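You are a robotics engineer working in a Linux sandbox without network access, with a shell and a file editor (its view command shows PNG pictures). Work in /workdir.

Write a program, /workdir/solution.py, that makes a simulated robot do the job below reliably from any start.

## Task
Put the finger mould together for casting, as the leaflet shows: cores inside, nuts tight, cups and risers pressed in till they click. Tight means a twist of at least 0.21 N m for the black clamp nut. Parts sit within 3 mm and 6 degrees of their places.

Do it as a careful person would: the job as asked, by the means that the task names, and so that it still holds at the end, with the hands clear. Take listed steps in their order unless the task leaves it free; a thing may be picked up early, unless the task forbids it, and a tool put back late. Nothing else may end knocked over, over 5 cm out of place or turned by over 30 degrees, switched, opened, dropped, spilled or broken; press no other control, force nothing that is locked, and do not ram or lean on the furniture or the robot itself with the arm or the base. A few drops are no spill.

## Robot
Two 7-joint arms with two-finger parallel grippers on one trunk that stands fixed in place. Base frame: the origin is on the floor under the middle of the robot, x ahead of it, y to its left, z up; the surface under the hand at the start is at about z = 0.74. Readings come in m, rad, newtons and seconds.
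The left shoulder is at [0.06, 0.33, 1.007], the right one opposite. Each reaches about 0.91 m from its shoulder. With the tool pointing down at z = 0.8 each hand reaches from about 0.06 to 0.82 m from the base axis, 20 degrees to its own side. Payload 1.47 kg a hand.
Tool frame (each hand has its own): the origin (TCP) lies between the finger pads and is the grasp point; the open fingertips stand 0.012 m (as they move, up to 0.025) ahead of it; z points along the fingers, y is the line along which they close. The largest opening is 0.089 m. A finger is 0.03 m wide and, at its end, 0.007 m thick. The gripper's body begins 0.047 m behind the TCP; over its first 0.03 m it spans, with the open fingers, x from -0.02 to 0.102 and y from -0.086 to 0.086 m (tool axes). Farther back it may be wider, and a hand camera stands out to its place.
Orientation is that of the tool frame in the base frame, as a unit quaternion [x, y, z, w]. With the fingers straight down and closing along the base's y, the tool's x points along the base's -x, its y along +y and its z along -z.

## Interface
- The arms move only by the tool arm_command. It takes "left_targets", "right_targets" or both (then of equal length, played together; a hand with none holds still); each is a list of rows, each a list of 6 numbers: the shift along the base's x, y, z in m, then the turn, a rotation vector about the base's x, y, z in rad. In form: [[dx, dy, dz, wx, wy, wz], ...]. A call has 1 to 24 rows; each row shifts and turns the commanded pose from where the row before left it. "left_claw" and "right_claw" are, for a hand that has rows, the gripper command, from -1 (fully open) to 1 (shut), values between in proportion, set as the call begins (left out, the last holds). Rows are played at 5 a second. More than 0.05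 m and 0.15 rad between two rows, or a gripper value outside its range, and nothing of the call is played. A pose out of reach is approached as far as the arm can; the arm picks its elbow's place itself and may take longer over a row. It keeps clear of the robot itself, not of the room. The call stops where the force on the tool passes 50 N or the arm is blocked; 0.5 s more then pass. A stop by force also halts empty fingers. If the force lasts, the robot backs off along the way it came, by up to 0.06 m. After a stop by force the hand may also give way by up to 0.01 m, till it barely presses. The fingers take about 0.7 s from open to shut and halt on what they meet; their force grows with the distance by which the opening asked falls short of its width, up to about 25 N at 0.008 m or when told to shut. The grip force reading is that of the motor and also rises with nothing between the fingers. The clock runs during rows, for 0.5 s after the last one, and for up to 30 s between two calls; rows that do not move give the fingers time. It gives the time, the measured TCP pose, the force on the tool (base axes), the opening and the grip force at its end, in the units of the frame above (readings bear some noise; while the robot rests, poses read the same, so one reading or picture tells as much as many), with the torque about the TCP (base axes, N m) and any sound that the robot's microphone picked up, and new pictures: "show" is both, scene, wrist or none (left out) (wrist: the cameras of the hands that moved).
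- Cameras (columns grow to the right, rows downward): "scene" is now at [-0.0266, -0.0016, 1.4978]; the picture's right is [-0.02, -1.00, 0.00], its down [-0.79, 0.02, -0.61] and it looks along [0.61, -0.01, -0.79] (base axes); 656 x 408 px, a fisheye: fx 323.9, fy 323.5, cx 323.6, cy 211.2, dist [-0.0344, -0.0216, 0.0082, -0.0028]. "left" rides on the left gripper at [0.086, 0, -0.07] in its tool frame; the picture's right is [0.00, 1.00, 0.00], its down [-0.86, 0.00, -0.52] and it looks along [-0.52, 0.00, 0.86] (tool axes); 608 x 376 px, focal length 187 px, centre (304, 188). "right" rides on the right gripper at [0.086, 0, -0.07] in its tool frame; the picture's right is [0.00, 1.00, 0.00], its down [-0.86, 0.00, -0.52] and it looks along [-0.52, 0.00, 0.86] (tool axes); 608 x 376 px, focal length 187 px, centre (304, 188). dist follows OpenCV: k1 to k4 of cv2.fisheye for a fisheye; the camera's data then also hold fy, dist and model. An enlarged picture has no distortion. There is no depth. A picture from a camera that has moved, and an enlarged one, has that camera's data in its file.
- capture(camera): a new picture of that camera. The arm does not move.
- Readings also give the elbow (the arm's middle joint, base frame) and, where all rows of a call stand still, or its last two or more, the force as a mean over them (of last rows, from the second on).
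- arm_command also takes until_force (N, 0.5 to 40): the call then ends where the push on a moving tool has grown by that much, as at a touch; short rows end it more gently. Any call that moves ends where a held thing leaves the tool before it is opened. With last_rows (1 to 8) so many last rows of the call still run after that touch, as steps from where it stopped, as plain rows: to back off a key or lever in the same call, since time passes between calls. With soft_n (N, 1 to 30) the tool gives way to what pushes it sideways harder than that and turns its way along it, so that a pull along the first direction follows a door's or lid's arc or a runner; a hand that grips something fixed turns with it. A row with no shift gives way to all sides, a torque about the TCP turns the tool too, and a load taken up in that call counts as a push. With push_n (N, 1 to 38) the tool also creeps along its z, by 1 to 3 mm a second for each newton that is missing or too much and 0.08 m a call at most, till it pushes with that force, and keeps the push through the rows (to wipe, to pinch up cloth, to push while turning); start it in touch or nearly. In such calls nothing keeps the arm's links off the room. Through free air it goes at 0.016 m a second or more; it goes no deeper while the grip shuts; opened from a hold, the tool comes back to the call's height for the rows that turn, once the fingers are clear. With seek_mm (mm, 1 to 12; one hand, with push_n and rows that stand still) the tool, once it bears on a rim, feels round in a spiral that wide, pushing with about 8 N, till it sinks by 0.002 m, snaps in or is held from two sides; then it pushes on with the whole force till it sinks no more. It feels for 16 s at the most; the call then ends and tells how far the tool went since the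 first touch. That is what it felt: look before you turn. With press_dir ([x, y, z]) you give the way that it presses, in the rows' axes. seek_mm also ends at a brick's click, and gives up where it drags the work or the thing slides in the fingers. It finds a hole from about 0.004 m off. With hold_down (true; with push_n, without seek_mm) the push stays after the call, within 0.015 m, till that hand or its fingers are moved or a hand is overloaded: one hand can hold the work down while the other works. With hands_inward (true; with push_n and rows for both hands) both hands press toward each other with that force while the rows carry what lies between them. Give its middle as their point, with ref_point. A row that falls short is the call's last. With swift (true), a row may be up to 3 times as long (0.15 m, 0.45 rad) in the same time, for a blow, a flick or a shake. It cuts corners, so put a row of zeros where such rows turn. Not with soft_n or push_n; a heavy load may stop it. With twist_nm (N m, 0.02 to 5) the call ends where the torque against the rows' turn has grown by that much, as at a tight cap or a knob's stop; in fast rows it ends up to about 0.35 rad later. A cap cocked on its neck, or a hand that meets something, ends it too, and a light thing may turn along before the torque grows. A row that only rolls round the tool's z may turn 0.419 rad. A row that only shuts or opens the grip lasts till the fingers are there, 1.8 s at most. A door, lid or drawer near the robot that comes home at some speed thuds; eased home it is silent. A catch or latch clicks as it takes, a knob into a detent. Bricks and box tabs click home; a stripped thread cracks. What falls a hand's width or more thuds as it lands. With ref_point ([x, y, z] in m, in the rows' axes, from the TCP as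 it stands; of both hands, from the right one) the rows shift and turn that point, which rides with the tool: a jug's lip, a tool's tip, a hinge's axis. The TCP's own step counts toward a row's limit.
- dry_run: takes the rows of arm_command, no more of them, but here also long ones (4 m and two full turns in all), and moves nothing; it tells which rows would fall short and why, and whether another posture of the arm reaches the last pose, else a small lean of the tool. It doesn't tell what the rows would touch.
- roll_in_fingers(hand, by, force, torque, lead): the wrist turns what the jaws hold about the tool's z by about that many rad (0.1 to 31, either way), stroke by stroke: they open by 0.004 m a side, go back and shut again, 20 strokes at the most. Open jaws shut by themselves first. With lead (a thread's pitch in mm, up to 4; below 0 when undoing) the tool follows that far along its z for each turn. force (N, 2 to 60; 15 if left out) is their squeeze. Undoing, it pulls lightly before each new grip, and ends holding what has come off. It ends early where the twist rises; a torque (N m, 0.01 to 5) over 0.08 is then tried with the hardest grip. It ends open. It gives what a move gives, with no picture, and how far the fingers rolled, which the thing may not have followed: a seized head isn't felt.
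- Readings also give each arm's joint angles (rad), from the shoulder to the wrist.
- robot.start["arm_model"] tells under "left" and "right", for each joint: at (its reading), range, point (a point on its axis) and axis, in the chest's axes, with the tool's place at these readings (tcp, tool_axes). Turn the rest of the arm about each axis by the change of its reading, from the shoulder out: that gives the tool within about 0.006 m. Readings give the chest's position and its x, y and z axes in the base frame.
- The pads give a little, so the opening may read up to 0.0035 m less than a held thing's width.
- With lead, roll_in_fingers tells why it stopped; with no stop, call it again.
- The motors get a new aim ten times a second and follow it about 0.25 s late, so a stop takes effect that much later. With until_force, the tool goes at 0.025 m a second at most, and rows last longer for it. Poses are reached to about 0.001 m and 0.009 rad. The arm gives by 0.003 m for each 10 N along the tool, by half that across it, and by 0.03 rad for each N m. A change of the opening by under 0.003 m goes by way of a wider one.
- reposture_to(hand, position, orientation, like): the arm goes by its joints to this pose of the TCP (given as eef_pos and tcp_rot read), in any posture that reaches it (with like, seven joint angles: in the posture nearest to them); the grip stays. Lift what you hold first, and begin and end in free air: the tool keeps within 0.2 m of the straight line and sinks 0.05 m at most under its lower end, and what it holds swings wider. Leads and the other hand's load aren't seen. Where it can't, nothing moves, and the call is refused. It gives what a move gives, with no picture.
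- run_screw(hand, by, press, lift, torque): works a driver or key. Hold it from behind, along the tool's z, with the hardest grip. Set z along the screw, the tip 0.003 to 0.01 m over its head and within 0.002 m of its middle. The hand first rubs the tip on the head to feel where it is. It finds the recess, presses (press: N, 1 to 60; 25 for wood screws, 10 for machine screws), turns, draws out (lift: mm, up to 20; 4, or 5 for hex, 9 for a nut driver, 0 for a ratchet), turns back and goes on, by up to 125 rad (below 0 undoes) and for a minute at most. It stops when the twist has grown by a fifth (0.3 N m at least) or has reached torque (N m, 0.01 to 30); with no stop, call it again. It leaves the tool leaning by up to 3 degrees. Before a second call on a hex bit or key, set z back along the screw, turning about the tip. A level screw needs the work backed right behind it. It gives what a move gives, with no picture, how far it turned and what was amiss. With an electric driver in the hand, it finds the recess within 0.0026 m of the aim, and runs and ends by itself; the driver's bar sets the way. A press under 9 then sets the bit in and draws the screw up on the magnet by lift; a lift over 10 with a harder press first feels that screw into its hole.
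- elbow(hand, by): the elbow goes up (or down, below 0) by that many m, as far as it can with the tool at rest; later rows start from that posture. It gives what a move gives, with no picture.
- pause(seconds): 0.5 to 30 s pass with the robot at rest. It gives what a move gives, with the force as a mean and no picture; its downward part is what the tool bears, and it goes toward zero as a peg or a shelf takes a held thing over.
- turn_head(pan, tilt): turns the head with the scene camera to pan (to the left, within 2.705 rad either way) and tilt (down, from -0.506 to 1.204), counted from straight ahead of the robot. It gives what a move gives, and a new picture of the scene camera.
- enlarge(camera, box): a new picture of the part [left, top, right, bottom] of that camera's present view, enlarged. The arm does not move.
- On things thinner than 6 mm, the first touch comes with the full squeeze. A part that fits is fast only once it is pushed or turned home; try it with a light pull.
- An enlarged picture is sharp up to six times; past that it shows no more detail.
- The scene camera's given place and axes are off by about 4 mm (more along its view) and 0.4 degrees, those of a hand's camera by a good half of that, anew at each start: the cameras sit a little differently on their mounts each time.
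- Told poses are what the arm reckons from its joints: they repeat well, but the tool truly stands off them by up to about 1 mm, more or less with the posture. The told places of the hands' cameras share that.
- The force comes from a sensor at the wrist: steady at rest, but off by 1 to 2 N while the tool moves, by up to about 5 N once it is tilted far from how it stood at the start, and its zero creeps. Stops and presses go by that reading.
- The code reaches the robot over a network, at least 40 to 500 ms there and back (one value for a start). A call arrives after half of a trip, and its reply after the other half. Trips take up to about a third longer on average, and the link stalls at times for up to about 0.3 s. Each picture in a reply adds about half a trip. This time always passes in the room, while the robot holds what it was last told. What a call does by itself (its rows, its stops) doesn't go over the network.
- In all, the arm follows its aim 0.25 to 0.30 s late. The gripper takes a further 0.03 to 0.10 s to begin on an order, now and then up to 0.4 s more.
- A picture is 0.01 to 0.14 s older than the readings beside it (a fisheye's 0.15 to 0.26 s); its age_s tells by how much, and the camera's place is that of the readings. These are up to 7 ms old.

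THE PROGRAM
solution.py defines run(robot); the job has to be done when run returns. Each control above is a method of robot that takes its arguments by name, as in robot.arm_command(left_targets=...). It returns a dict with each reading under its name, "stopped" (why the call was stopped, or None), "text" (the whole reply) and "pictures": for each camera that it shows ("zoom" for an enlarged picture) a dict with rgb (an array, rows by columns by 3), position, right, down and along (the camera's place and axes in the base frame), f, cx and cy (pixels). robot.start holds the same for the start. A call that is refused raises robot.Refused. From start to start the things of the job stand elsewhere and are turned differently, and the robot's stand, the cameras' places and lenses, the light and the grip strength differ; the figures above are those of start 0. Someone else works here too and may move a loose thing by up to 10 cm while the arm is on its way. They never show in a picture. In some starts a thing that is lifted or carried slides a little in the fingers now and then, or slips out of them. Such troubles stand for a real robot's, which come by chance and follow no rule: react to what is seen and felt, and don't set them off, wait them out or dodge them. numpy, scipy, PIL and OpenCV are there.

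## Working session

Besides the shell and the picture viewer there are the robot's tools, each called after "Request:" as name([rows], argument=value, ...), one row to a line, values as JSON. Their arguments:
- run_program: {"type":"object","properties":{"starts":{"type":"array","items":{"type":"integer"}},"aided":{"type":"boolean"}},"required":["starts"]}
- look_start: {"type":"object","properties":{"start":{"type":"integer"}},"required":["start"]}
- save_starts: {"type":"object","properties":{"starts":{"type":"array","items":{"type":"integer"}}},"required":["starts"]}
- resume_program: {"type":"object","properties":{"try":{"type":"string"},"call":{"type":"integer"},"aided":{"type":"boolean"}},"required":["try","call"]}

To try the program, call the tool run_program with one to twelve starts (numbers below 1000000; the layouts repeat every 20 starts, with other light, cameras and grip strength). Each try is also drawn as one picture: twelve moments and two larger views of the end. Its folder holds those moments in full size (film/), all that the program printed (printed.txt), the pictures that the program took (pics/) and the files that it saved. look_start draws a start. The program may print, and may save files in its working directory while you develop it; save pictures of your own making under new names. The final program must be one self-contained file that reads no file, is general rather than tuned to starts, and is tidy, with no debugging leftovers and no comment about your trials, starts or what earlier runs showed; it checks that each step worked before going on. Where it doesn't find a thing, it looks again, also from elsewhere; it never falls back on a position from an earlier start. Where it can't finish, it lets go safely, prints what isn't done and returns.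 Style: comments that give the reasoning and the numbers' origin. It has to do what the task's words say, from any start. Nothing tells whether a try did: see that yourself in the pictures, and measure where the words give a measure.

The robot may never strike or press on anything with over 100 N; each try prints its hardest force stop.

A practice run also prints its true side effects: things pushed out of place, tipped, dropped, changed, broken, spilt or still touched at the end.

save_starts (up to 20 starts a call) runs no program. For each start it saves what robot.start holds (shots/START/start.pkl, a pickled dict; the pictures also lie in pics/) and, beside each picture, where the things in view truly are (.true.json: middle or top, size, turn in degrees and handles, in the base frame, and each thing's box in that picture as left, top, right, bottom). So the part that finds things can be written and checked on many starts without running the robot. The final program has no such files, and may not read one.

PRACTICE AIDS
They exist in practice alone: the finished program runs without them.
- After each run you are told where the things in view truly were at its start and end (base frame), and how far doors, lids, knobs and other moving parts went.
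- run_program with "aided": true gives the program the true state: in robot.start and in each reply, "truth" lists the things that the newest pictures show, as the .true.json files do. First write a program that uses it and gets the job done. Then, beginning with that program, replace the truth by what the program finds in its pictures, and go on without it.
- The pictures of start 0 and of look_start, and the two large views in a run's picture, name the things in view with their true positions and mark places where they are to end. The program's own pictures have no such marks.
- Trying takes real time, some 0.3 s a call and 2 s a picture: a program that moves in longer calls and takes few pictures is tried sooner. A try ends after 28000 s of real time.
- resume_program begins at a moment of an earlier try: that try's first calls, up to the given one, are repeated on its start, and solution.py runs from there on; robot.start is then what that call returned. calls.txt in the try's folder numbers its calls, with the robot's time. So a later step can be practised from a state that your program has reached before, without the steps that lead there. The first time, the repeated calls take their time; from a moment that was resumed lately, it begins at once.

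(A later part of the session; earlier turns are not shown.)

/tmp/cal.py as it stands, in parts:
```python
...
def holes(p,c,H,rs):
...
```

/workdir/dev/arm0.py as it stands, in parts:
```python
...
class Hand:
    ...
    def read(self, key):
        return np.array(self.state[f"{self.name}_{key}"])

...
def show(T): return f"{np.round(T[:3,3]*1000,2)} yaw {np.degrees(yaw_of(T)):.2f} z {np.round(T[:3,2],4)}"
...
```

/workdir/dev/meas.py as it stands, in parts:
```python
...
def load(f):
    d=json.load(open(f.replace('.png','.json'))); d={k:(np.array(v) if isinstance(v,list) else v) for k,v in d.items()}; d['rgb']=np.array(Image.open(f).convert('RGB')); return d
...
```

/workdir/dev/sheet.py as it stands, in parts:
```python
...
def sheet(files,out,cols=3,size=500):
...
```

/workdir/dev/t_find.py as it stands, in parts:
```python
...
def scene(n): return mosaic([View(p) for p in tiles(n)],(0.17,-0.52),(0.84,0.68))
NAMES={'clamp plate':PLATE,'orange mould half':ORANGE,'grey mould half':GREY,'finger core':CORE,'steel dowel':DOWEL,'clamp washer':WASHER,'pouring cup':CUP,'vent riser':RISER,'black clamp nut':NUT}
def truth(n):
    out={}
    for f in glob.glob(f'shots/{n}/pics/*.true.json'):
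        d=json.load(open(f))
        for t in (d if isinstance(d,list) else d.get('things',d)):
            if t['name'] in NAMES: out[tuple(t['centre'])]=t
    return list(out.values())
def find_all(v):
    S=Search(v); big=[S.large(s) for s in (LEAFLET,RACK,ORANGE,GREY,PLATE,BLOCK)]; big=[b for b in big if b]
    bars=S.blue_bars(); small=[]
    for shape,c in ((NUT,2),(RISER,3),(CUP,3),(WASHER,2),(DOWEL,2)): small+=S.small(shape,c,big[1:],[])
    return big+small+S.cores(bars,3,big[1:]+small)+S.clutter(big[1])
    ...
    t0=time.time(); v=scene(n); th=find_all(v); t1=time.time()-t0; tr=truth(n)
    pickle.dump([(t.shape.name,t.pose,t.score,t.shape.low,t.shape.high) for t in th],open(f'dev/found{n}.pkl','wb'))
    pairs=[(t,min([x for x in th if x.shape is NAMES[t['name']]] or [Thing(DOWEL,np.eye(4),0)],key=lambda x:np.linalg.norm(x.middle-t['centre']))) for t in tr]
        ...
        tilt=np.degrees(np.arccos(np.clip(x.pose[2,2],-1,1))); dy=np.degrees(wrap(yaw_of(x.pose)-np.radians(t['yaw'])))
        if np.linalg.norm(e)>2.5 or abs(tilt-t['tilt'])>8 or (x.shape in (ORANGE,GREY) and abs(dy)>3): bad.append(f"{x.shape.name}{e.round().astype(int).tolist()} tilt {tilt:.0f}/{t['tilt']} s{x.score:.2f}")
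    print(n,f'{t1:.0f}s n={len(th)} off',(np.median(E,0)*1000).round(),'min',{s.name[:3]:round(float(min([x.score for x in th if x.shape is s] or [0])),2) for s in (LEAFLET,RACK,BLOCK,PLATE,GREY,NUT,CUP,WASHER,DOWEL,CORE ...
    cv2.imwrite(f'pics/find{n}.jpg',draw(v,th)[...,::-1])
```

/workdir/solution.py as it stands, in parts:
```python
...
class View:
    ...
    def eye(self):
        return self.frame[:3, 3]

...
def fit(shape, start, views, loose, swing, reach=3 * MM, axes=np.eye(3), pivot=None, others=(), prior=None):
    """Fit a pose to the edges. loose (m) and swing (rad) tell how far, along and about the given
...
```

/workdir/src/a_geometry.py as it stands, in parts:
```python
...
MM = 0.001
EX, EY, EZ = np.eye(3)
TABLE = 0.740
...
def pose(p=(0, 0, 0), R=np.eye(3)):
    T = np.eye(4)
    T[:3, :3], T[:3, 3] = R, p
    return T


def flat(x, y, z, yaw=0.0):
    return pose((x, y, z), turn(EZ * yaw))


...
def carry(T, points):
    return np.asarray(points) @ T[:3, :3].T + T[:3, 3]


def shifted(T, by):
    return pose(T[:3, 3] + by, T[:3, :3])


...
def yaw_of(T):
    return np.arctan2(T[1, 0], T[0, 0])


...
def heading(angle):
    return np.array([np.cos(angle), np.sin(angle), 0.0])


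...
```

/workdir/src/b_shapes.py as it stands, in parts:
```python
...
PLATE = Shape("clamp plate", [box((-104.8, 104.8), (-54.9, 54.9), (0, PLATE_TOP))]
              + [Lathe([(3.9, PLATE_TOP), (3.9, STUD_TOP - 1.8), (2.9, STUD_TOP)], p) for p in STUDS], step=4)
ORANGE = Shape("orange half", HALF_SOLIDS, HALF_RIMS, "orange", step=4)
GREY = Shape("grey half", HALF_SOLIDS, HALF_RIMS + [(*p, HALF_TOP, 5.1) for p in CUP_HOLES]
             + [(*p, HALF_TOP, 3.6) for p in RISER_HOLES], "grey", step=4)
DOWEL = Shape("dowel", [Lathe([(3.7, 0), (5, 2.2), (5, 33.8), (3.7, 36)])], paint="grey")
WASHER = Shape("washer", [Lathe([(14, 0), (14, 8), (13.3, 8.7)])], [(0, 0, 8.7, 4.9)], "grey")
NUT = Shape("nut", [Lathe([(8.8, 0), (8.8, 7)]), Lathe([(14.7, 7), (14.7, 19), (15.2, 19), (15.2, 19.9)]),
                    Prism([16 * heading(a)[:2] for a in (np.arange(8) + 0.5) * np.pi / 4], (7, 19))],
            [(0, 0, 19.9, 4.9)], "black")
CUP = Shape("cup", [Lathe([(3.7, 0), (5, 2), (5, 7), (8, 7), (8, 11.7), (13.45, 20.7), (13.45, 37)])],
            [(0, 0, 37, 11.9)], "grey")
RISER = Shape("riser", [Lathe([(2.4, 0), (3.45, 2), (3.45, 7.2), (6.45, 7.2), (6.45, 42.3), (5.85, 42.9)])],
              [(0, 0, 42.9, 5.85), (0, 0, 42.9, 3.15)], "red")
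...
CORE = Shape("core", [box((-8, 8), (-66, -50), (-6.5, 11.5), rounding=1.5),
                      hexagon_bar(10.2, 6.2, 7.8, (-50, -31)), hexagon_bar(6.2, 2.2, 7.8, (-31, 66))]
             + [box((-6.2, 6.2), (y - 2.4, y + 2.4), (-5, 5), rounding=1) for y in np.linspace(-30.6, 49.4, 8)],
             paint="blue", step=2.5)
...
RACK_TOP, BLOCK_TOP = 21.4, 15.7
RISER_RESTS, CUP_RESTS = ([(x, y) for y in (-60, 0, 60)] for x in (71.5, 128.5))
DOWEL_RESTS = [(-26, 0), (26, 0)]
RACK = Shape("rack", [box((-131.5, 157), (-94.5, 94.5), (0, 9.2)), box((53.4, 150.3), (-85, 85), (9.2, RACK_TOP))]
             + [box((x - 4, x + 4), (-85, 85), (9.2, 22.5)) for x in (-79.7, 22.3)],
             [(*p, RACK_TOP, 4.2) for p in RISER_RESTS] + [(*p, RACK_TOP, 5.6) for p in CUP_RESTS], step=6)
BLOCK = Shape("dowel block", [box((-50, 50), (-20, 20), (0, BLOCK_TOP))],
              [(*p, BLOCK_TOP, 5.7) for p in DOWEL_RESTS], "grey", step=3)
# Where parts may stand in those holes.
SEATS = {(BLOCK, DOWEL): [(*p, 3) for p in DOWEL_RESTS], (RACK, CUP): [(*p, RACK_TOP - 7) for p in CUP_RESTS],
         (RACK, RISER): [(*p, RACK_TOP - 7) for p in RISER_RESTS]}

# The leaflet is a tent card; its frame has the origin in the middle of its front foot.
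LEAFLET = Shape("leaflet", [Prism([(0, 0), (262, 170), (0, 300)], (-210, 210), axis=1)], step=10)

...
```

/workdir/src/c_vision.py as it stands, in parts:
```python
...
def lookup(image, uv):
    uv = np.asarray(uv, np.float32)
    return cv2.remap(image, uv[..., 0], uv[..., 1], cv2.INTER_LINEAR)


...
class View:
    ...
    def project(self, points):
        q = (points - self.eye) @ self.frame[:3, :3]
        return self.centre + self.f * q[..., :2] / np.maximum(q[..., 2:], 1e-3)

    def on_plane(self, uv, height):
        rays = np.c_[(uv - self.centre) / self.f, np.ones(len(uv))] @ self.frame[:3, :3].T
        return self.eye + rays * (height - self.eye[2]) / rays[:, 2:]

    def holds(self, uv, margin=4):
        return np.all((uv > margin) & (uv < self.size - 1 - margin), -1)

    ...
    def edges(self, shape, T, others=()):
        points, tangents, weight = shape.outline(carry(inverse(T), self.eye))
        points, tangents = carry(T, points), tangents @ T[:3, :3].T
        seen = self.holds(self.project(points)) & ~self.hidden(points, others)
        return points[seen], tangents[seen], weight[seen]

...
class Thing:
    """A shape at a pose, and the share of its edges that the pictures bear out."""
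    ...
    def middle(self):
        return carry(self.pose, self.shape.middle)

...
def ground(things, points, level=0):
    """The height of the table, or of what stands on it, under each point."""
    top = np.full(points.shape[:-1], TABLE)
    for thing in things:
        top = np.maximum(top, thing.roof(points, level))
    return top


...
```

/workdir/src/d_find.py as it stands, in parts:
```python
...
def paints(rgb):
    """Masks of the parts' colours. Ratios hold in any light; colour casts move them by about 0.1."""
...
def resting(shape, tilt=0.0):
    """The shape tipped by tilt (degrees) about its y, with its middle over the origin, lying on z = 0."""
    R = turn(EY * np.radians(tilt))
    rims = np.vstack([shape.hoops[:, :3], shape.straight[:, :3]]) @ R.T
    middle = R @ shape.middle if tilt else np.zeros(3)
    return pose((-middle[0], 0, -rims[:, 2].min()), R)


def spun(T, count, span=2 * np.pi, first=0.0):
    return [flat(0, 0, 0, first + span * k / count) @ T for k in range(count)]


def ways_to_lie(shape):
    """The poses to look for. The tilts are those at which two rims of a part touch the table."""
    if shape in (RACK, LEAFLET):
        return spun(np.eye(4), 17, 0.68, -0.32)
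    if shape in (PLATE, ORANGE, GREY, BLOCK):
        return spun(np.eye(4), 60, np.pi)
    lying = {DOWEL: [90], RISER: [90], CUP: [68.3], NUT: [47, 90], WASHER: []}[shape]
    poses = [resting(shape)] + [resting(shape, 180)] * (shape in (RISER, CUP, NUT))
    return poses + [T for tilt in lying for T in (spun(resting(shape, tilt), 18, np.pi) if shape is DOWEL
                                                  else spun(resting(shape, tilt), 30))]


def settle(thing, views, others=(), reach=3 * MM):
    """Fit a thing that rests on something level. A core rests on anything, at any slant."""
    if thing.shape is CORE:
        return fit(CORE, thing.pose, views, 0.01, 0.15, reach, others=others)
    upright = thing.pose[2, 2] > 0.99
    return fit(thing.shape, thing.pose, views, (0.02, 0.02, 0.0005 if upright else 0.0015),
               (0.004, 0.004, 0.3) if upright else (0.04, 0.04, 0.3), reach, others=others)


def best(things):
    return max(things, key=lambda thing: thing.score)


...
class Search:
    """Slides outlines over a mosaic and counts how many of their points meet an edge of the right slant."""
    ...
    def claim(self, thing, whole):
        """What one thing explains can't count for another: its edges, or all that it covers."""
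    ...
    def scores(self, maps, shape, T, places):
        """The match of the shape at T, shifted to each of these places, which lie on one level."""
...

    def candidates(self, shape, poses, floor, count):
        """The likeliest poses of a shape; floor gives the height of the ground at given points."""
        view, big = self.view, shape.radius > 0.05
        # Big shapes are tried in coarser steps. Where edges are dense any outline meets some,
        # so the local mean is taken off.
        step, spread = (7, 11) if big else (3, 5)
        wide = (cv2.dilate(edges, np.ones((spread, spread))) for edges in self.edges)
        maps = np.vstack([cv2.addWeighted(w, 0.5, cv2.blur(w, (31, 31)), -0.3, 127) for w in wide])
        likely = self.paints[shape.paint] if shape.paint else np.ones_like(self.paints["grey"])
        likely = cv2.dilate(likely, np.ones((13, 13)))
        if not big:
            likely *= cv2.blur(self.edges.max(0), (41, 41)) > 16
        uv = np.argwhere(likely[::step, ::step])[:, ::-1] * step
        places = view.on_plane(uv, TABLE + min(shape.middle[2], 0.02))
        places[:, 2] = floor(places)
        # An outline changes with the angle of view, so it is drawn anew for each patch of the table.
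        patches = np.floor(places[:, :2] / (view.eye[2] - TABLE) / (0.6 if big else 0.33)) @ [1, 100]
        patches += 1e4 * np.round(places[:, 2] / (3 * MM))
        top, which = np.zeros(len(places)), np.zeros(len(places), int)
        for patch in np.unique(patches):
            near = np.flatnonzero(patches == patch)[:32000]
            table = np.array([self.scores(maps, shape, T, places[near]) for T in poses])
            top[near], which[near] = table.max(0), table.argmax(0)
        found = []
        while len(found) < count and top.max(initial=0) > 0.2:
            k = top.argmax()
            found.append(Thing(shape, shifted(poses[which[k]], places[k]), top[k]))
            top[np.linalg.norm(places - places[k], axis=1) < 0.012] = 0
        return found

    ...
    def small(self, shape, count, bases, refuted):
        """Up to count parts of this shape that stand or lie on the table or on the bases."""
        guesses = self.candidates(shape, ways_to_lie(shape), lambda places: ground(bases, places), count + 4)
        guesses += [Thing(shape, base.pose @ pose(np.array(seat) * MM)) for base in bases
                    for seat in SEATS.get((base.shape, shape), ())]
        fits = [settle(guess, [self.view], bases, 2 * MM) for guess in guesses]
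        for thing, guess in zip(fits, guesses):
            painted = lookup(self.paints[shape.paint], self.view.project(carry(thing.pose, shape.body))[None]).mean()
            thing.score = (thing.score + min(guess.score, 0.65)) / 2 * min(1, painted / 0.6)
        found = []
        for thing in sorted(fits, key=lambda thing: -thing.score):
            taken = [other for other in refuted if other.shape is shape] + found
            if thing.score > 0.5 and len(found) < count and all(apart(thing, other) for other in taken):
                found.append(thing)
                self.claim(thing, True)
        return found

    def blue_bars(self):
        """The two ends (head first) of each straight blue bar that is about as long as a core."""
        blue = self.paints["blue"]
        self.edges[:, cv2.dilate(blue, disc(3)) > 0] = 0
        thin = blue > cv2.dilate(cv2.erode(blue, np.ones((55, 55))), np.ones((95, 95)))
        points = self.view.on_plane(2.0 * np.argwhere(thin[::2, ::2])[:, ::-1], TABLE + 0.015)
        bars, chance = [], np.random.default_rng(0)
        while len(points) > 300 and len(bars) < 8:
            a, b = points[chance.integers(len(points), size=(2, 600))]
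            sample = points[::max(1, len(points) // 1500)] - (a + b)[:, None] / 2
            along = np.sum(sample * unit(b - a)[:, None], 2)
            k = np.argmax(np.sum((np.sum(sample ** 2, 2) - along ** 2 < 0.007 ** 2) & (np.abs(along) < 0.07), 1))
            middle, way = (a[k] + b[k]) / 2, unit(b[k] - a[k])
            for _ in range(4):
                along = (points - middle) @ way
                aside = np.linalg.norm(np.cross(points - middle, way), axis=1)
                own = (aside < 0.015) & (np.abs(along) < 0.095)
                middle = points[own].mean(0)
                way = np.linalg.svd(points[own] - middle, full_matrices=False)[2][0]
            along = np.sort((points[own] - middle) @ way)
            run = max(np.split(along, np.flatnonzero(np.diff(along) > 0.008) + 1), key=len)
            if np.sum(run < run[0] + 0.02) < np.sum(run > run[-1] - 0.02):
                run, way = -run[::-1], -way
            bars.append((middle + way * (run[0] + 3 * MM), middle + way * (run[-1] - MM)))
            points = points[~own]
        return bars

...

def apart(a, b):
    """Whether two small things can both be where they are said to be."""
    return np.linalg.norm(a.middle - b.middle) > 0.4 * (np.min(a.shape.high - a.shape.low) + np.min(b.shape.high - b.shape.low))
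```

View /workdir/pics/a.png

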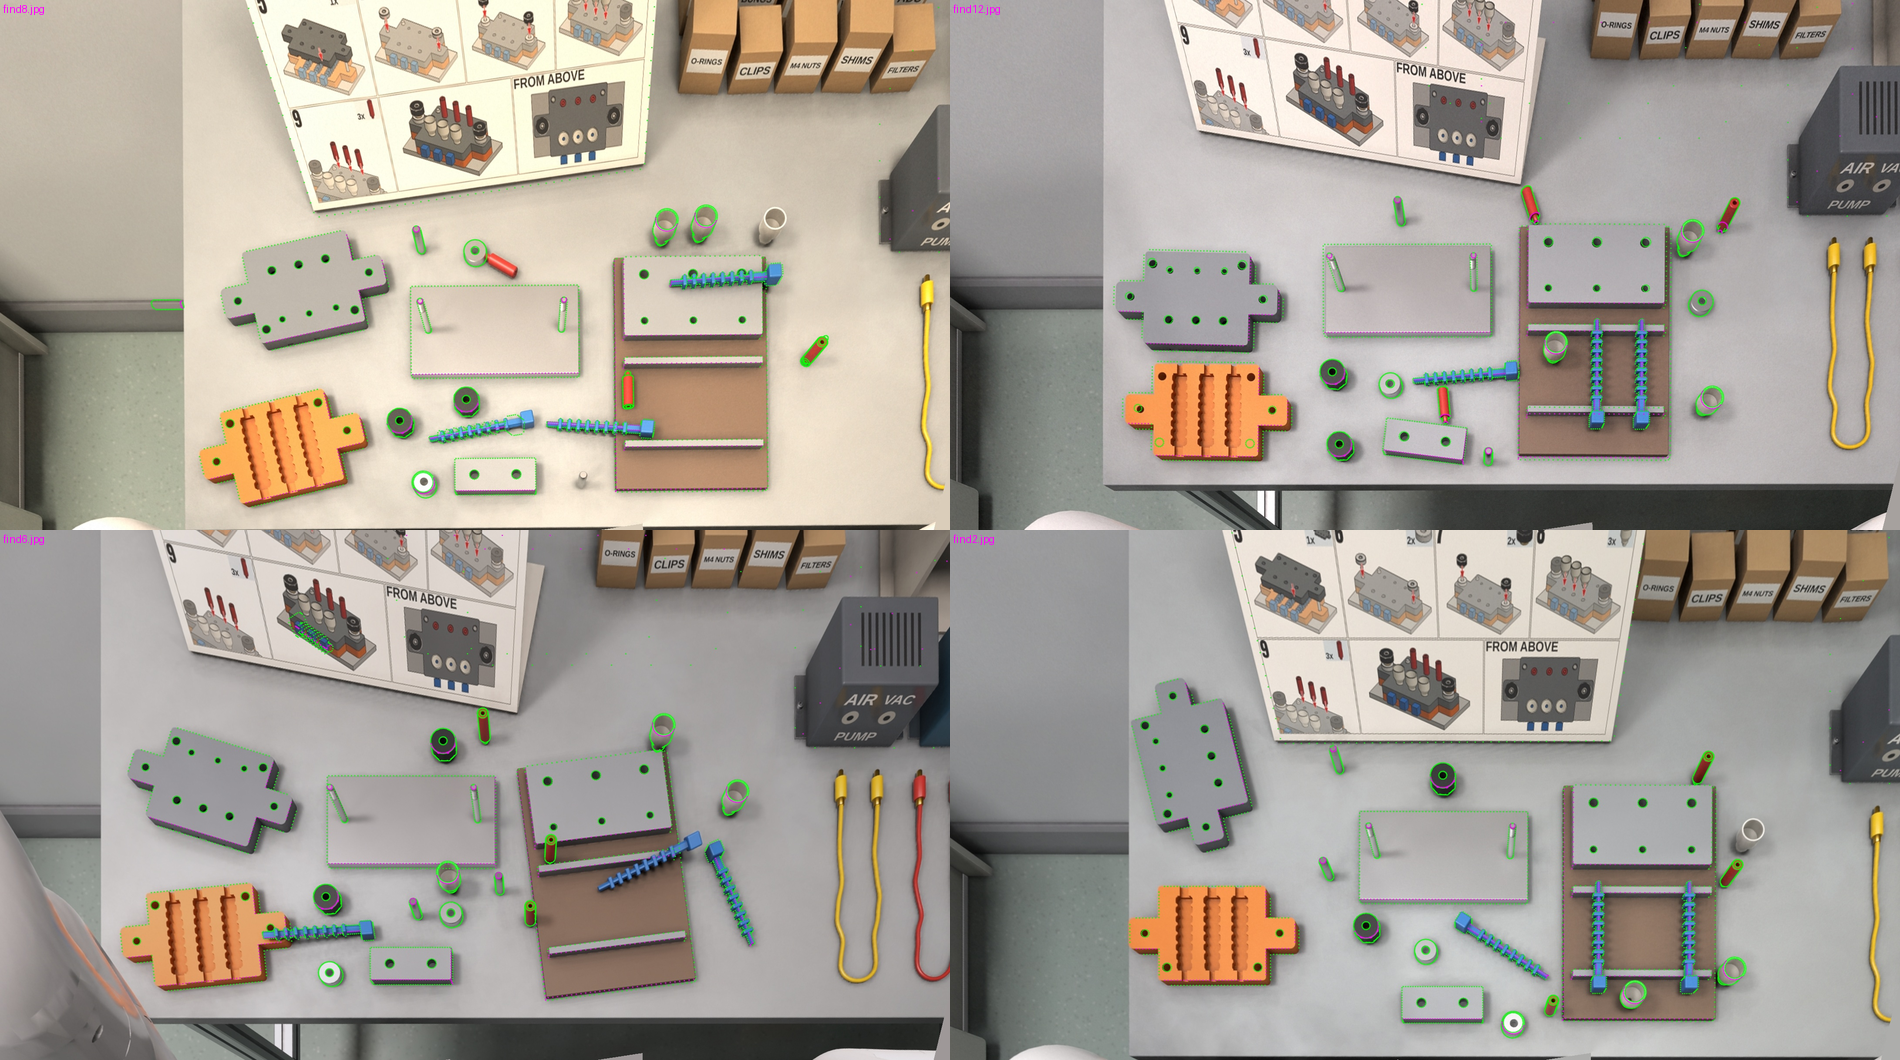

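```bash
cd /workdir; python - <<'E'
s=open('src/d_find.py').read()
old=s[s.index('def ways_to_lie'):s.index('def settle')]
new='''def ways_to_lie(shape):
    """The poses to look for, in groups. The tilts are those at which two rims of a part touch the table."""
    if shape in (RACK, LEAFLET):
        return [spun(np.eye(4), 33, 0.825, -0.4)]
    if shape in (PLATE, ORANGE, GREY, BLOCK):
        return [spun(np.eye(4), 60, np.pi)]
    groups = [[resting(shape)] + [resting(shape, 180)] * (shape in (RISER, CUP, NUT))]
    lying = {DOWEL: [90], RISER: [90], CUP: [68.3], NUT: [47, 90], WASHER: []}[shape]
    return groups + [spun(resting(shape, tilt), *((18, np.pi) if shape is DOWEL else (30,))) for tilt in lying]


'''
s=s.replace(old,new)
old=s[s.index('    def candidates'):s.index('    def blue_bars')]
new='''    def candidates(self, shape, floor, count):
        """The likeliest poses of a shape, count for each way to lie; floor gives the ground's height at points."""
        view, big = self.view, shape.radius > 0.05
        # Big shapes are tried in coarser steps. Where edges are dense any outline meets some,
        # so the local mean is taken off.
        step, spread = (7, 11) if big else (3, 5)
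        wide = (cv2.dilate(edges, np.ones((spread, spread))) for edges in self.edges)
        maps = np.vstack([cv2.addWeighted(w, 0.5, cv2.blur(w, (31, 31)), -0.3, 127) for w in wide])
        likely = self.paints[shape.paint] if shape.paint else np.ones_like(self.paints["grey"])
        likely = cv2.dilate(likely, np.ones((13, 13)))
        if not big:
            likely *= cv2.blur(self.edges.max(0), (61, 61)) > 10
        uv = np.argwhere(likely[::step, ::step])[:, ::-1] * step
        places = view.on_plane(uv, TABLE + min(shape.middle[2], 0.02))
        places[:, 2] = floor(places)
        found = []
        for poses in ways_to_lie(shape):
            # An outline changes with the angle of view, so it is drawn anew for each patch of the table.
            width = 0.6 if big else 0.33 if len(poses) > 2 else 0.1
            patches = np.floor(places[:, :2] / (view.eye[2] - TABLE) / width) @ [1, 100]
            patches += 1e4 * np.round(places[:, 2] / (3 * MM))
            top, which = np.zeros(len(places)), np.zeros(len(places), int)
            for patch in np.unique(patches):
                near = np.flatnonzero(patches == patch)[:32000]
                table = np.array([self.scores(maps, shape, T, places[near]) for T in poses])
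                top[near], which[near] = table.max(0), table.argmax(0)
            for _ in range(count):
                if top.max(initial=0) > 0.2:
                    k = top.argmax()
                    found.append(Thing(shape, shifted(poses[which[k]], places[k]), top[k]))
                    top[np.linalg.norm(places - places[k], axis=1) < 0.015] = 0
        return found

    def large(self, shape, height=0):
        """The one thing of this shape, standing at this height (mm), or None."""
        view, level = self.view, TABLE + height * MM
        guesses = [guess.pose for guess in self.candidates(shape, lambda places: level, 6 if shape is LEAFLET else 3)]
        if shape in (ORANGE, GREY):
            guesses += [T @ flat(0, 0, 0, np.pi) for T in guesses]
        # The head camera's height is some mm off, which shows in a big thing's size: its height is left
        # free in the fit, and it is then slid along the line of sight to the level where it must be.
        fits = [fit(shape, T, [view], (0.02, 0.02, 0.005), (0.008, 0.008, 0.3), 5 * MM) for T in guesses]
        fits = [thing for thing in fits if thing.score > 0.45]
        if not fits:
            return None
        thing = best(fits)
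        if shape is LEAFLET:
            # Lines are printed along the card's foot; the foremost good match is the foot itself.
            thing = min((other for other in fits if other.score > 0.8 * thing.score), key=lambda other: other.pose[0, 3])
        self.claim(thing, shape is LEAFLET)
        return Thing(shape, flat(*view.on_plane(view.project(thing.pose[None, :3, 3]), level)[0], yaw_of(thing.pose)), thing.score)

    def small(self, shape, count, bases, refuted):
        """Up to count parts of this shape that stand or lie on the table or on the bases."""
        guesses = self.candidates(shape, lambda places: ground(bases, places), count + 3)
        fits = [settle(guess, [self.view], bases, 2 * MM) for guess in guesses]
        for thing in fits:
            painted = lookup(self.paints[shape.paint], self.view.project(carry(thing.pose, shape.body))[None]).mean()
            thing.score *= min(1, painted / 0.6)
        # Edges alone are matched here and there by chance; they must also be edges that nothing else explains.
        for thing, guess in zip(fits, guesses):
            thing.score = (2 * thing.score + min(guess.score, 0.6)) / 3
        found = []
        for thing in sorted(fits, key=lambda thing: -thing.score):
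            taken = [other for other in refuted if other.shape is shape] + found
            if thing.score > 0.5 and len(found) < count and all(self.apart(thing, other) for other in taken):
                found.append(thing)
                self.claim(thing, True)
        return found

    def apart(self, a, b):
        """Whether two small things show at different places of the picture."""
        seen = self.view.on_plane(self.view.project(np.array([a.middle, b.middle])), TABLE)
        return np.linalg.norm(seen[0] - seen[1]) > 0.012

'''
s=s.replace(old,new)
s=s[:s.index('\n\ndef apart(a, b)')]
open('src/d_find.py','w').write(s)
s=open('src/b_shapes.py').read()
a=s.index("# Where parts may stand"); b=s.index("# The leaflet is a tent")
s=s[:a]+"\n"+s[b:]
open('src/b_shapes.py','w').write(s)
E
cat > dev/t_leaf.py <<'E'
exec(open('dev/t_find.py').read().split("if __name__")[0])
for n in (0,6,10,12,18):
    v=scene(n); S=Search(v); c=S.candidates(LEAFLET,lambda p:TABLE,6)
    for g in c[:4]:
        f=fit(LEAFLET,g.pose,[v],(.02,.02,.005),(.008,.1,.3),.008); print(n,round(g.score,2),show(f.pose),round(f.score,2))
E
python dev/t_leaf.py; grep -h -o '"name": "steel dowel"[^}]*' shots/3/pics/*.true.json | cut -c1-150 | sort -u | head -3;  grep -h -o '"name": "mould leaflet"[^}]*' shots/*/pics/*.true.json | cut -c1-150 | head -3
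```

```text
0 0.44 [705.   113.36 732.84] yaw -1.62 z [-0.04   0.     0.999] 0.58
0 0.44 [ 818.62 -199.55  743.73] yaw 0.45 z [0.021 0.    1.   ] 0.51
0 0.43 [696.71  63.52 739.16] yaw -1.99 z [-0.006 -0.002  1.   ] 0.85
0 0.43 [799.9  105.45 738.8 ] yaw 0.11 z [-0.007 -0.     1.   ] 0.19
6 0.43 [ 765.99 -184.8   740.01] yaw -0.27 z [ 0.002 -0.001  1.   ] 0.45
6 0.41 [ 766.98 -145.87  741.7 ] yaw -0.25 z [0.009 0.    1.   ] 0.38
6 0.4 [ 809.42 -185.29  737.73] yaw -0.07 z [-0.012 -0.     1.   ] 0.22
6 0.39 [ 796.62 -137.15  737.48] yaw -2.09 z [-0.015  0.     1.   ] 0.3
10 0.42 [817.48 226.84 739.76] yaw 0.32 z [-0.002  0.     1.   ] 0.19
10 0.42 [703.21 210.41 743.41] yaw -10.68 z [-0.003  0.004  1.   ] 0.96
10 0.41 [795.81 256.22 739.76] yaw 0.30 z [-0.002  0.     1.   ] 0.13
10 0.41 [796.01 221.75 738.14] yaw -0.62 z [-0.005  0.001  1.   ] 0.21
12 0.42 [791.89 -92.59 743.24] yaw -1.63 z [0.018 0.    1.   ] 0.34
12 0.41 [761.27 -92.93 743.61] yaw 0.13 z [0.017 0.    1.   ] 0.36
12 0.4 [ 762.89 -149.84  742.27] yaw 0.09 z [0.013 0.    1.   ] 0.42
12 0.39 [ 796.67 -150.08  747.99] yaw 0.14 z [0.051 0.    0.999] 0.33
18 0.45 [812.72 152.05 738.57] yaw -3.40 z [-0.009  0.     1.   ] 0.69
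18 0.44 [830.45 168.84 725.94] yaw -3.88 z [-0.076  0.001  0.997] 0.86
18 0.43 [674.43 127.79 731.49] yaw -3.85 z [-0.059 -0.     0.998] 0.98
18 0.43 [814.94 210.65 739.75] yaw -3.46 z [-0.002  0.     1.   ] 0.58
"name": "steel dowel", "centre": [0.34, 0.197, 0.762], "size": [0.01, 0.01, 0.036], "yaw": -95.0, "tilt": 0, "foot_top_z": [0.744, 0.78]
"name": "steel dowel", "centre": [0.34, 0.197, 0.762], "size": [0.01, 0.01, 0.036], "yaw": -95.0, "tilt": 0, "foot_top_z": [0.744, 0.78], "box": [227,
"name": "steel dowel", "centre": [0.34, 0.197, 0.762], "size": [0.01, 0.01, 0.036], "yaw": -95.0, "tilt": 0, "foot_top_z": [0.744, 0.78], "box": [542,
```

```bash
cd /workdir; python - <<'E'
s=open('src/d_find.py').read()
s=s.replace("if shape in (RACK, LEAFLET):\n        return [spun(np.eye(4), 33, 0.825, -0.4)]","if shape is RACK:\n        return [spun(np.eye(4), 33, 1.32, -0.64)]")
s=s.replace("lambda places: level, 6 if shape is LEAFLET else 3)","lambda places: level, 3)")
old=s[s.index("        fits = [thing for thing in fits if thing.score > 0.45]"):s.index("        return Thing(shape, flat(*view.on_plane")]
s=s.replace(old,'''        if not fits or best(fits).score < 0.45:
            return None
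        thing = best(fits)
        self.claim(thing, False)
''')
s=s.replace('''    def small(self''','''    def leaflet(self, beyond):
        """The card's foot is the straight step from table to white, 0.42 m long, behind x = beyond."""
        light = np.log(cv2.blur(self.view.rgb.mean(2).astype(np.float32), (3, 3)) + 8)
        x, along = np.meshgrid(beyond + np.arange(0, 0.3, 0.002), np.arange(-0.5, 0.7, 0.004), indexing="ij")
        found = []
        for yaw in np.arange(-0.4, 0.4, 0.008):
            feet = x[..., None] * EX + TABLE * EZ + along[..., None] * heading(yaw + np.pi / 2)
            inside, outside = (self.view.project(feet + by * MM * heading(yaw)) for by in (3, -7))
            step = np.clip(lookup(light, inside) - lookup(light, outside), -0.12, 0.12) * self.view.holds(outside)
            step = ndimage.uniform_filter1d(step, 105, axis=1, mode="constant")
            k = np.unravel_index(step.argmax(), step.shape)
            found.append(Thing(LEAFLET, flat(*feet[k] - 2 * MM * heading(yaw), yaw), step[k] / 0.12))
        if best(found).score < 0.4:
            return None
        self.claim(best(found), True)
        return best(found)

    def small(self''')
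s=s.replace('''        fits = [settle(guess, [self.view], bases, 2 * MM) for guess in guesses]
''','''        guesses += [Thing(shape, base.pose @ pose(np.array(seat) * MM)) for base in bases
                    for seat in SEATS.get((base.shape, shape), ())]
        fits = [settle(guess, [self.view], bases, 2 * MM) for guess in guesses]
''')
open('src/d_find.py','w').write(s)
s=open('src/b_shapes.py').read()
s=s.replace('''
# The leaflet is a tent card''','''# Where parts may stand in those holes.
SEATS = {(BLOCK, DOWEL): [(*p, 4) for p in DOWEL_RESTS], (RACK, CUP): [(*p, RACK_TOP - 7) for p in CUP_RESTS],
         (RACK, RISER): [(*p, RACK_TOP - 7) for p in RISER_RESTS]}

# The leaflet is a tent card''').replace("\n\n# Where parts may","\n# Where parts may")
open('src/b_shapes.py','w').write(s)
s=open('dev/t_find.py').read()
s=s.replace("big=[S.large(s) for s in (LEAFLET,RACK,ORANGE,GREY,PLATE,BLOCK)]; big=[b for b in big if b]","big=[S.large(s) for s in (RACK,ORANGE,GREY,PLATE,BLOCK)]; big=[S.leaflet(big[3].pose[0,3]+.06)]+big")
s=s.replace("if np.linalg.norm(e)>2.5 or","if np.linalg.norm(e)>(6 if x.shape is CORE else 2.5) or")
s=s.replace("for s in (LEAFLET,RACK,BLOCK,PLATE,GREY,NUT,CUP,WASHER,DOWEL,CORE)}","for s in (LEAFLET,RACK,PLATE,NUT,CUP,WASHER,DOWEL,CORE)}")
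open('dev/t_find.py','w').write(s)
E
export OMP_NUM_THREADS=1; (python dev/t_find.py 0 1 2 3 4 5 6 7 8 9 > /tmp/f1 2>&1 & python dev/t_find.py 10 11 12 13 14 15 16 17 18 19 > /tmp/f2 2>&1; wait); cat /tmp/f1 /tmp/f2 | sed "s/'//g; s/: 0\././g"
```

```text
0 20s n=21 off [ 4.  5. -0.] min {lea: 1.0, rac.73, cla.86, nut.75, cup.74, was.77, dow.76, cor.83} [core[-37, -75, 1] tilt 7/0 s0.83]
1 23s n=23 off [-2.  5. -0.] min {lea: 1.0, rac.82, cla.86, nut.75, cup.79, was.66, dow.73, cor.64} [core[-1, 1, 1] tilt 91/1 s0.64, dowel[-11, -3, 13] tilt 92/0 s0.73]
2 24s n=21 off [ 5. -2. -0.] min {lea: 1.0, rac.84, cla.86, nut.67, cup.7, was.72, dow.72, cor.75} [dowel[-11, -3, 13] tilt 92/0 s0.72, washer[-91, -109, 0] tilt 0/0 s0.72, cup[166, -22, 0] tilt 0/0 s0.80]
3 25s n=22 off [-2. -9. -0.] min {lea: 1.0, rac.79, cla.88, nut.74, cup.68, was.7, dow.78, cor.79} [core[-7, 0, 11] tilt 3/10 s0.79, cup[40, -115, 6] tilt 69/0 s0.68, riser[-15, 2, 15] tilt 90/0 s0.78]
4 27s n=23 off [-1.  4. -0.] min {lea: 1.0, rac.79, cla.81, nut.74, cup.63, was.75, dow.77, cor.8} [dowel[-12, 0, 13] tilt 91/0 s0.77, riser[-14, -2, 15] tilt 90/0 s0.77, cup[3, -200, -9] tilt 0/0 s0.82]
5 28s n=22 off [-3. -2. -0.] min {lea: 1.0, rac.81, cla.79, nut.7, cup.78, was.65, dow.74, cor.76} [core[2, -1, 3] tilt 178/0 s0.79]
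6 24s n=23 off [ 7. -4. -0.] min {lea: 1.0, rac.82, cla.84, nut.71, cup.8, was.66, dow.74, cor.81} [core[28, 108, 16] tilt 1/26 s0.81, riser[-4, 1, 15] tilt 88/0 s0.70]
7 24s n=22 off [ 3. -4. -0.] min {lea: 1.0, rac.91, cla.86, nut.79, cup.79, was.7, dow.69, cor.8} []
8 22s n=22 off [ 7. -0. -0.] min {lea: 1.0, rac.87, cla.87, nut.78, cup.79, was.64, dow.69, cor.34} [core[15, -7, -24] tilt 149/1 s0.34, dowel[-299, -199, 0] tilt 0/0 s0.72]
9 21s n=22 off [ 2.  0. -0.] min {lea: 1.0, rac.86, cla.82, nut.75, cup.67, was.52, dow.68, cor.75} [washer[-91, -22, 0] tilt 0/0 s0.52, cup[72, 33, 7] tilt 67/0 s0.67]
10 20s n=22 off [-3. -6. -0.] min {lea: 1.0, rac.76, cla.88, nut.71, cup.79, was.69, dow.75, cor.8} [dowel[-11, -4, 13] tilt 91/0 s0.75, dowel[-11, -3, 13] tilt 90/0 s0.78, washer[-79, -164, 0] tilt 0/0 s0.69, cup[-8, 3, 9] tilt 0/0 s0.79, riser[-16, 6, 15] tilt 89/0 s0.75]
11 25s n=22 off [1. 1. 0.] min {lea: 1.0, rac.85, cla.87, nut.74, cup.62, was.71, dow.74, cor.8} [core[-8, 6, 10] tilt 6/8 s0.80, cup[-18, 2, 7] tilt 69/0 s0.62]
12 23s n=22 off [5. 3. 0.] min {lea: 1.0, rac.75, cla.76, nut.8, cup.75, was.62, dow.69, cor.76} [core[2, 0, 3] tilt 179/0 s0.76, riser[-12, 6, 15] tilt 92/0 s0.70]
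13 25s n=23 off [-1.  8. -0.] min {lea: 1.0, rac.82, cla.87, nut.68, cup.76, was.74, dow.69, cor.65} [core[-9, 6, 14] tilt 4/0 s0.65, dowel[96, -80, -13] tilt 0/90 s0.78]
14 20s n=23 off [ 4. -7. -0.] min {lea: 1.0, rac.81, cla.88, nut.74, cup.58, was.65, dow.74, cor.7} []
15 28s n=23 off [-0. -1. -0.] min {lea: 1.0, rac.82, cla.93, nut.76, cup.6, was.66, dow.74, cor.73} [core[-5, 3, 6] tilt 6/8 s0.79, dowel[-11, -1, 13] tilt 90/0 s0.79, riser[-14, -5, 15] tilt 92/0 s0.77, cup[-47, 204, 0] tilt 0/0 s0.80]
16 23s n=23 off [-4. -1. -0.] min {lea: 1.0, rac.75, cla.92, nut.75, cup.67, was.64, dow.79, cor.7} [riser[-15, -4, 15] tilt 91/0 s0.78, riser[-16, 5, 15] tilt 89/0 s0.79]
17 24s n=24 off [-1.  3. -0.] min {lea: 1.0, rac.87, cla.89, nut.71, cup.75, was.7, dow.72, cor.7} [cup[280, -265, -7] tilt 0/69 s0.85]
18 23s n=22 off [-8. -1. -0.] min {lea: 1.0, rac.81, cla.84, nut.77, cup.76, was.6, dow.7, cor.74} [riser[-13, 8, 15] tilt 92/0 s0.78]
19 22s n=24 off [ 0. -2. -0.] min {lea: 1.0, rac.85, cla.92, nut.76, cup.64, was.62, dow.78, cor.81} [core[-5, 2, 8] tilt 4/6 s0.84, core[0, 0, 5] tilt 172/8 s0.81, dowel[-11, -2, 14] tilt 94/0 s0.78, cup[265, 107, 0] tilt 0/0 s0.80]
```

```bash
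cd /workdir; cat > dev/t_miss.py <<'E'
exec(open('dev/t_find.py').read().split("if __name__")[0])
SH={s.name:s for s in NAMES.values()}
ims=[]
for n in map(int,sys.argv[1:]):
    th=[Thing(SH[a],T,s) for a,T,s,*_ in pickle.load(open(f'dev/found{n}.pkl','rb')) if a in SH]; v=None
    for t in truth(n):
        d=min([np.linalg.norm(x.middle-t['centre']) for x in th if x.shape is NAMES[t['name']]] or [1])
        if d>.028:
            if v is None: v=scene(n); im=cv2.imread(f'pics/find{n}.jpg')[...,::-1]; S=Search(v)
            u,w=v.project(np.array(t['centre'])).astype(int); r=150 if 'core' in t['name'] else 90
            c=np.ascontiguousarray(im[max(w-r,0):w+r,max(u-r,0):u+r]); c=cv2.resize(c,(300,300)); cv2.putText(c,f"{n} {t['name'][-6:]}",(3,18),0,.6,(255,0,255),2); ims.append(c)
            sh=NAMES[t['name']]
            if sh is not CORE:
                S.paints[sh.paint][:]=0; S.paints[sh.paint][w-30:w+30,u-30:u+30]=paints(v.rgb)[sh.paint][w-30:w+30,u-30:u+30]
                g=S.candidates(sh,lambda p:t['foot_top_z'][0] if t['tilt']==0 else TABLE,1); print(n,sh.name,[(round(float(k.score),2),round(float(settle(k,[v],(),.002).score),2)) for k in g],[round(float(x.score),2) for x in th if x.shape is sh],S.paints[sh.paint].sum())
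sheet(ims,'pics/a.png',5,300)
E
python dev/t_miss.py 0 2 3 4 6 8 9 10 13 15 17 19
```

```text
2 washer [(0.74, 0.86)] [0.72] 3513
2 cup [(0.67, 0.57), (0.56, 0.6)] [0.85, 0.8, 0.7] 3469
3 cup [(0.69, 0.92), (0.63, 0.49)] [0.82, 0.74, 0.68] 3463
4 cup [(0.68, 0.58), (0.58, 0.38)] [0.82, 0.8, 0.63] 3504
8 dowel [(0.67, 0.6), (0.36, 0.4)] [0.72, 0.69] 3589
9 washer [(0.54, 0.49)] [0.77, 0.52] 3543
9 cup [(0.7, 0.52), (0.59, 0.5)] [0.82, 0.78, 0.67] 2810
10 washer [(0.48, 0.61)] [0.69] 1907
13 dowel [(0.42, 0.31), (0.59, 0.68)] [0.78, 0.69] 3138
15 cup [(0.72, 0.58), (0.57, 0.51)] [0.83, 0.8, 0.6] 3381
17 cup [(0.5, 0.4), (0.62, 0.65)] [0.86, 0.85, 0.75] 3250
19 cup [(0.7, 0.91), (0.57, 0.51)] [0.82, 0.8, 0.64] 3325
```

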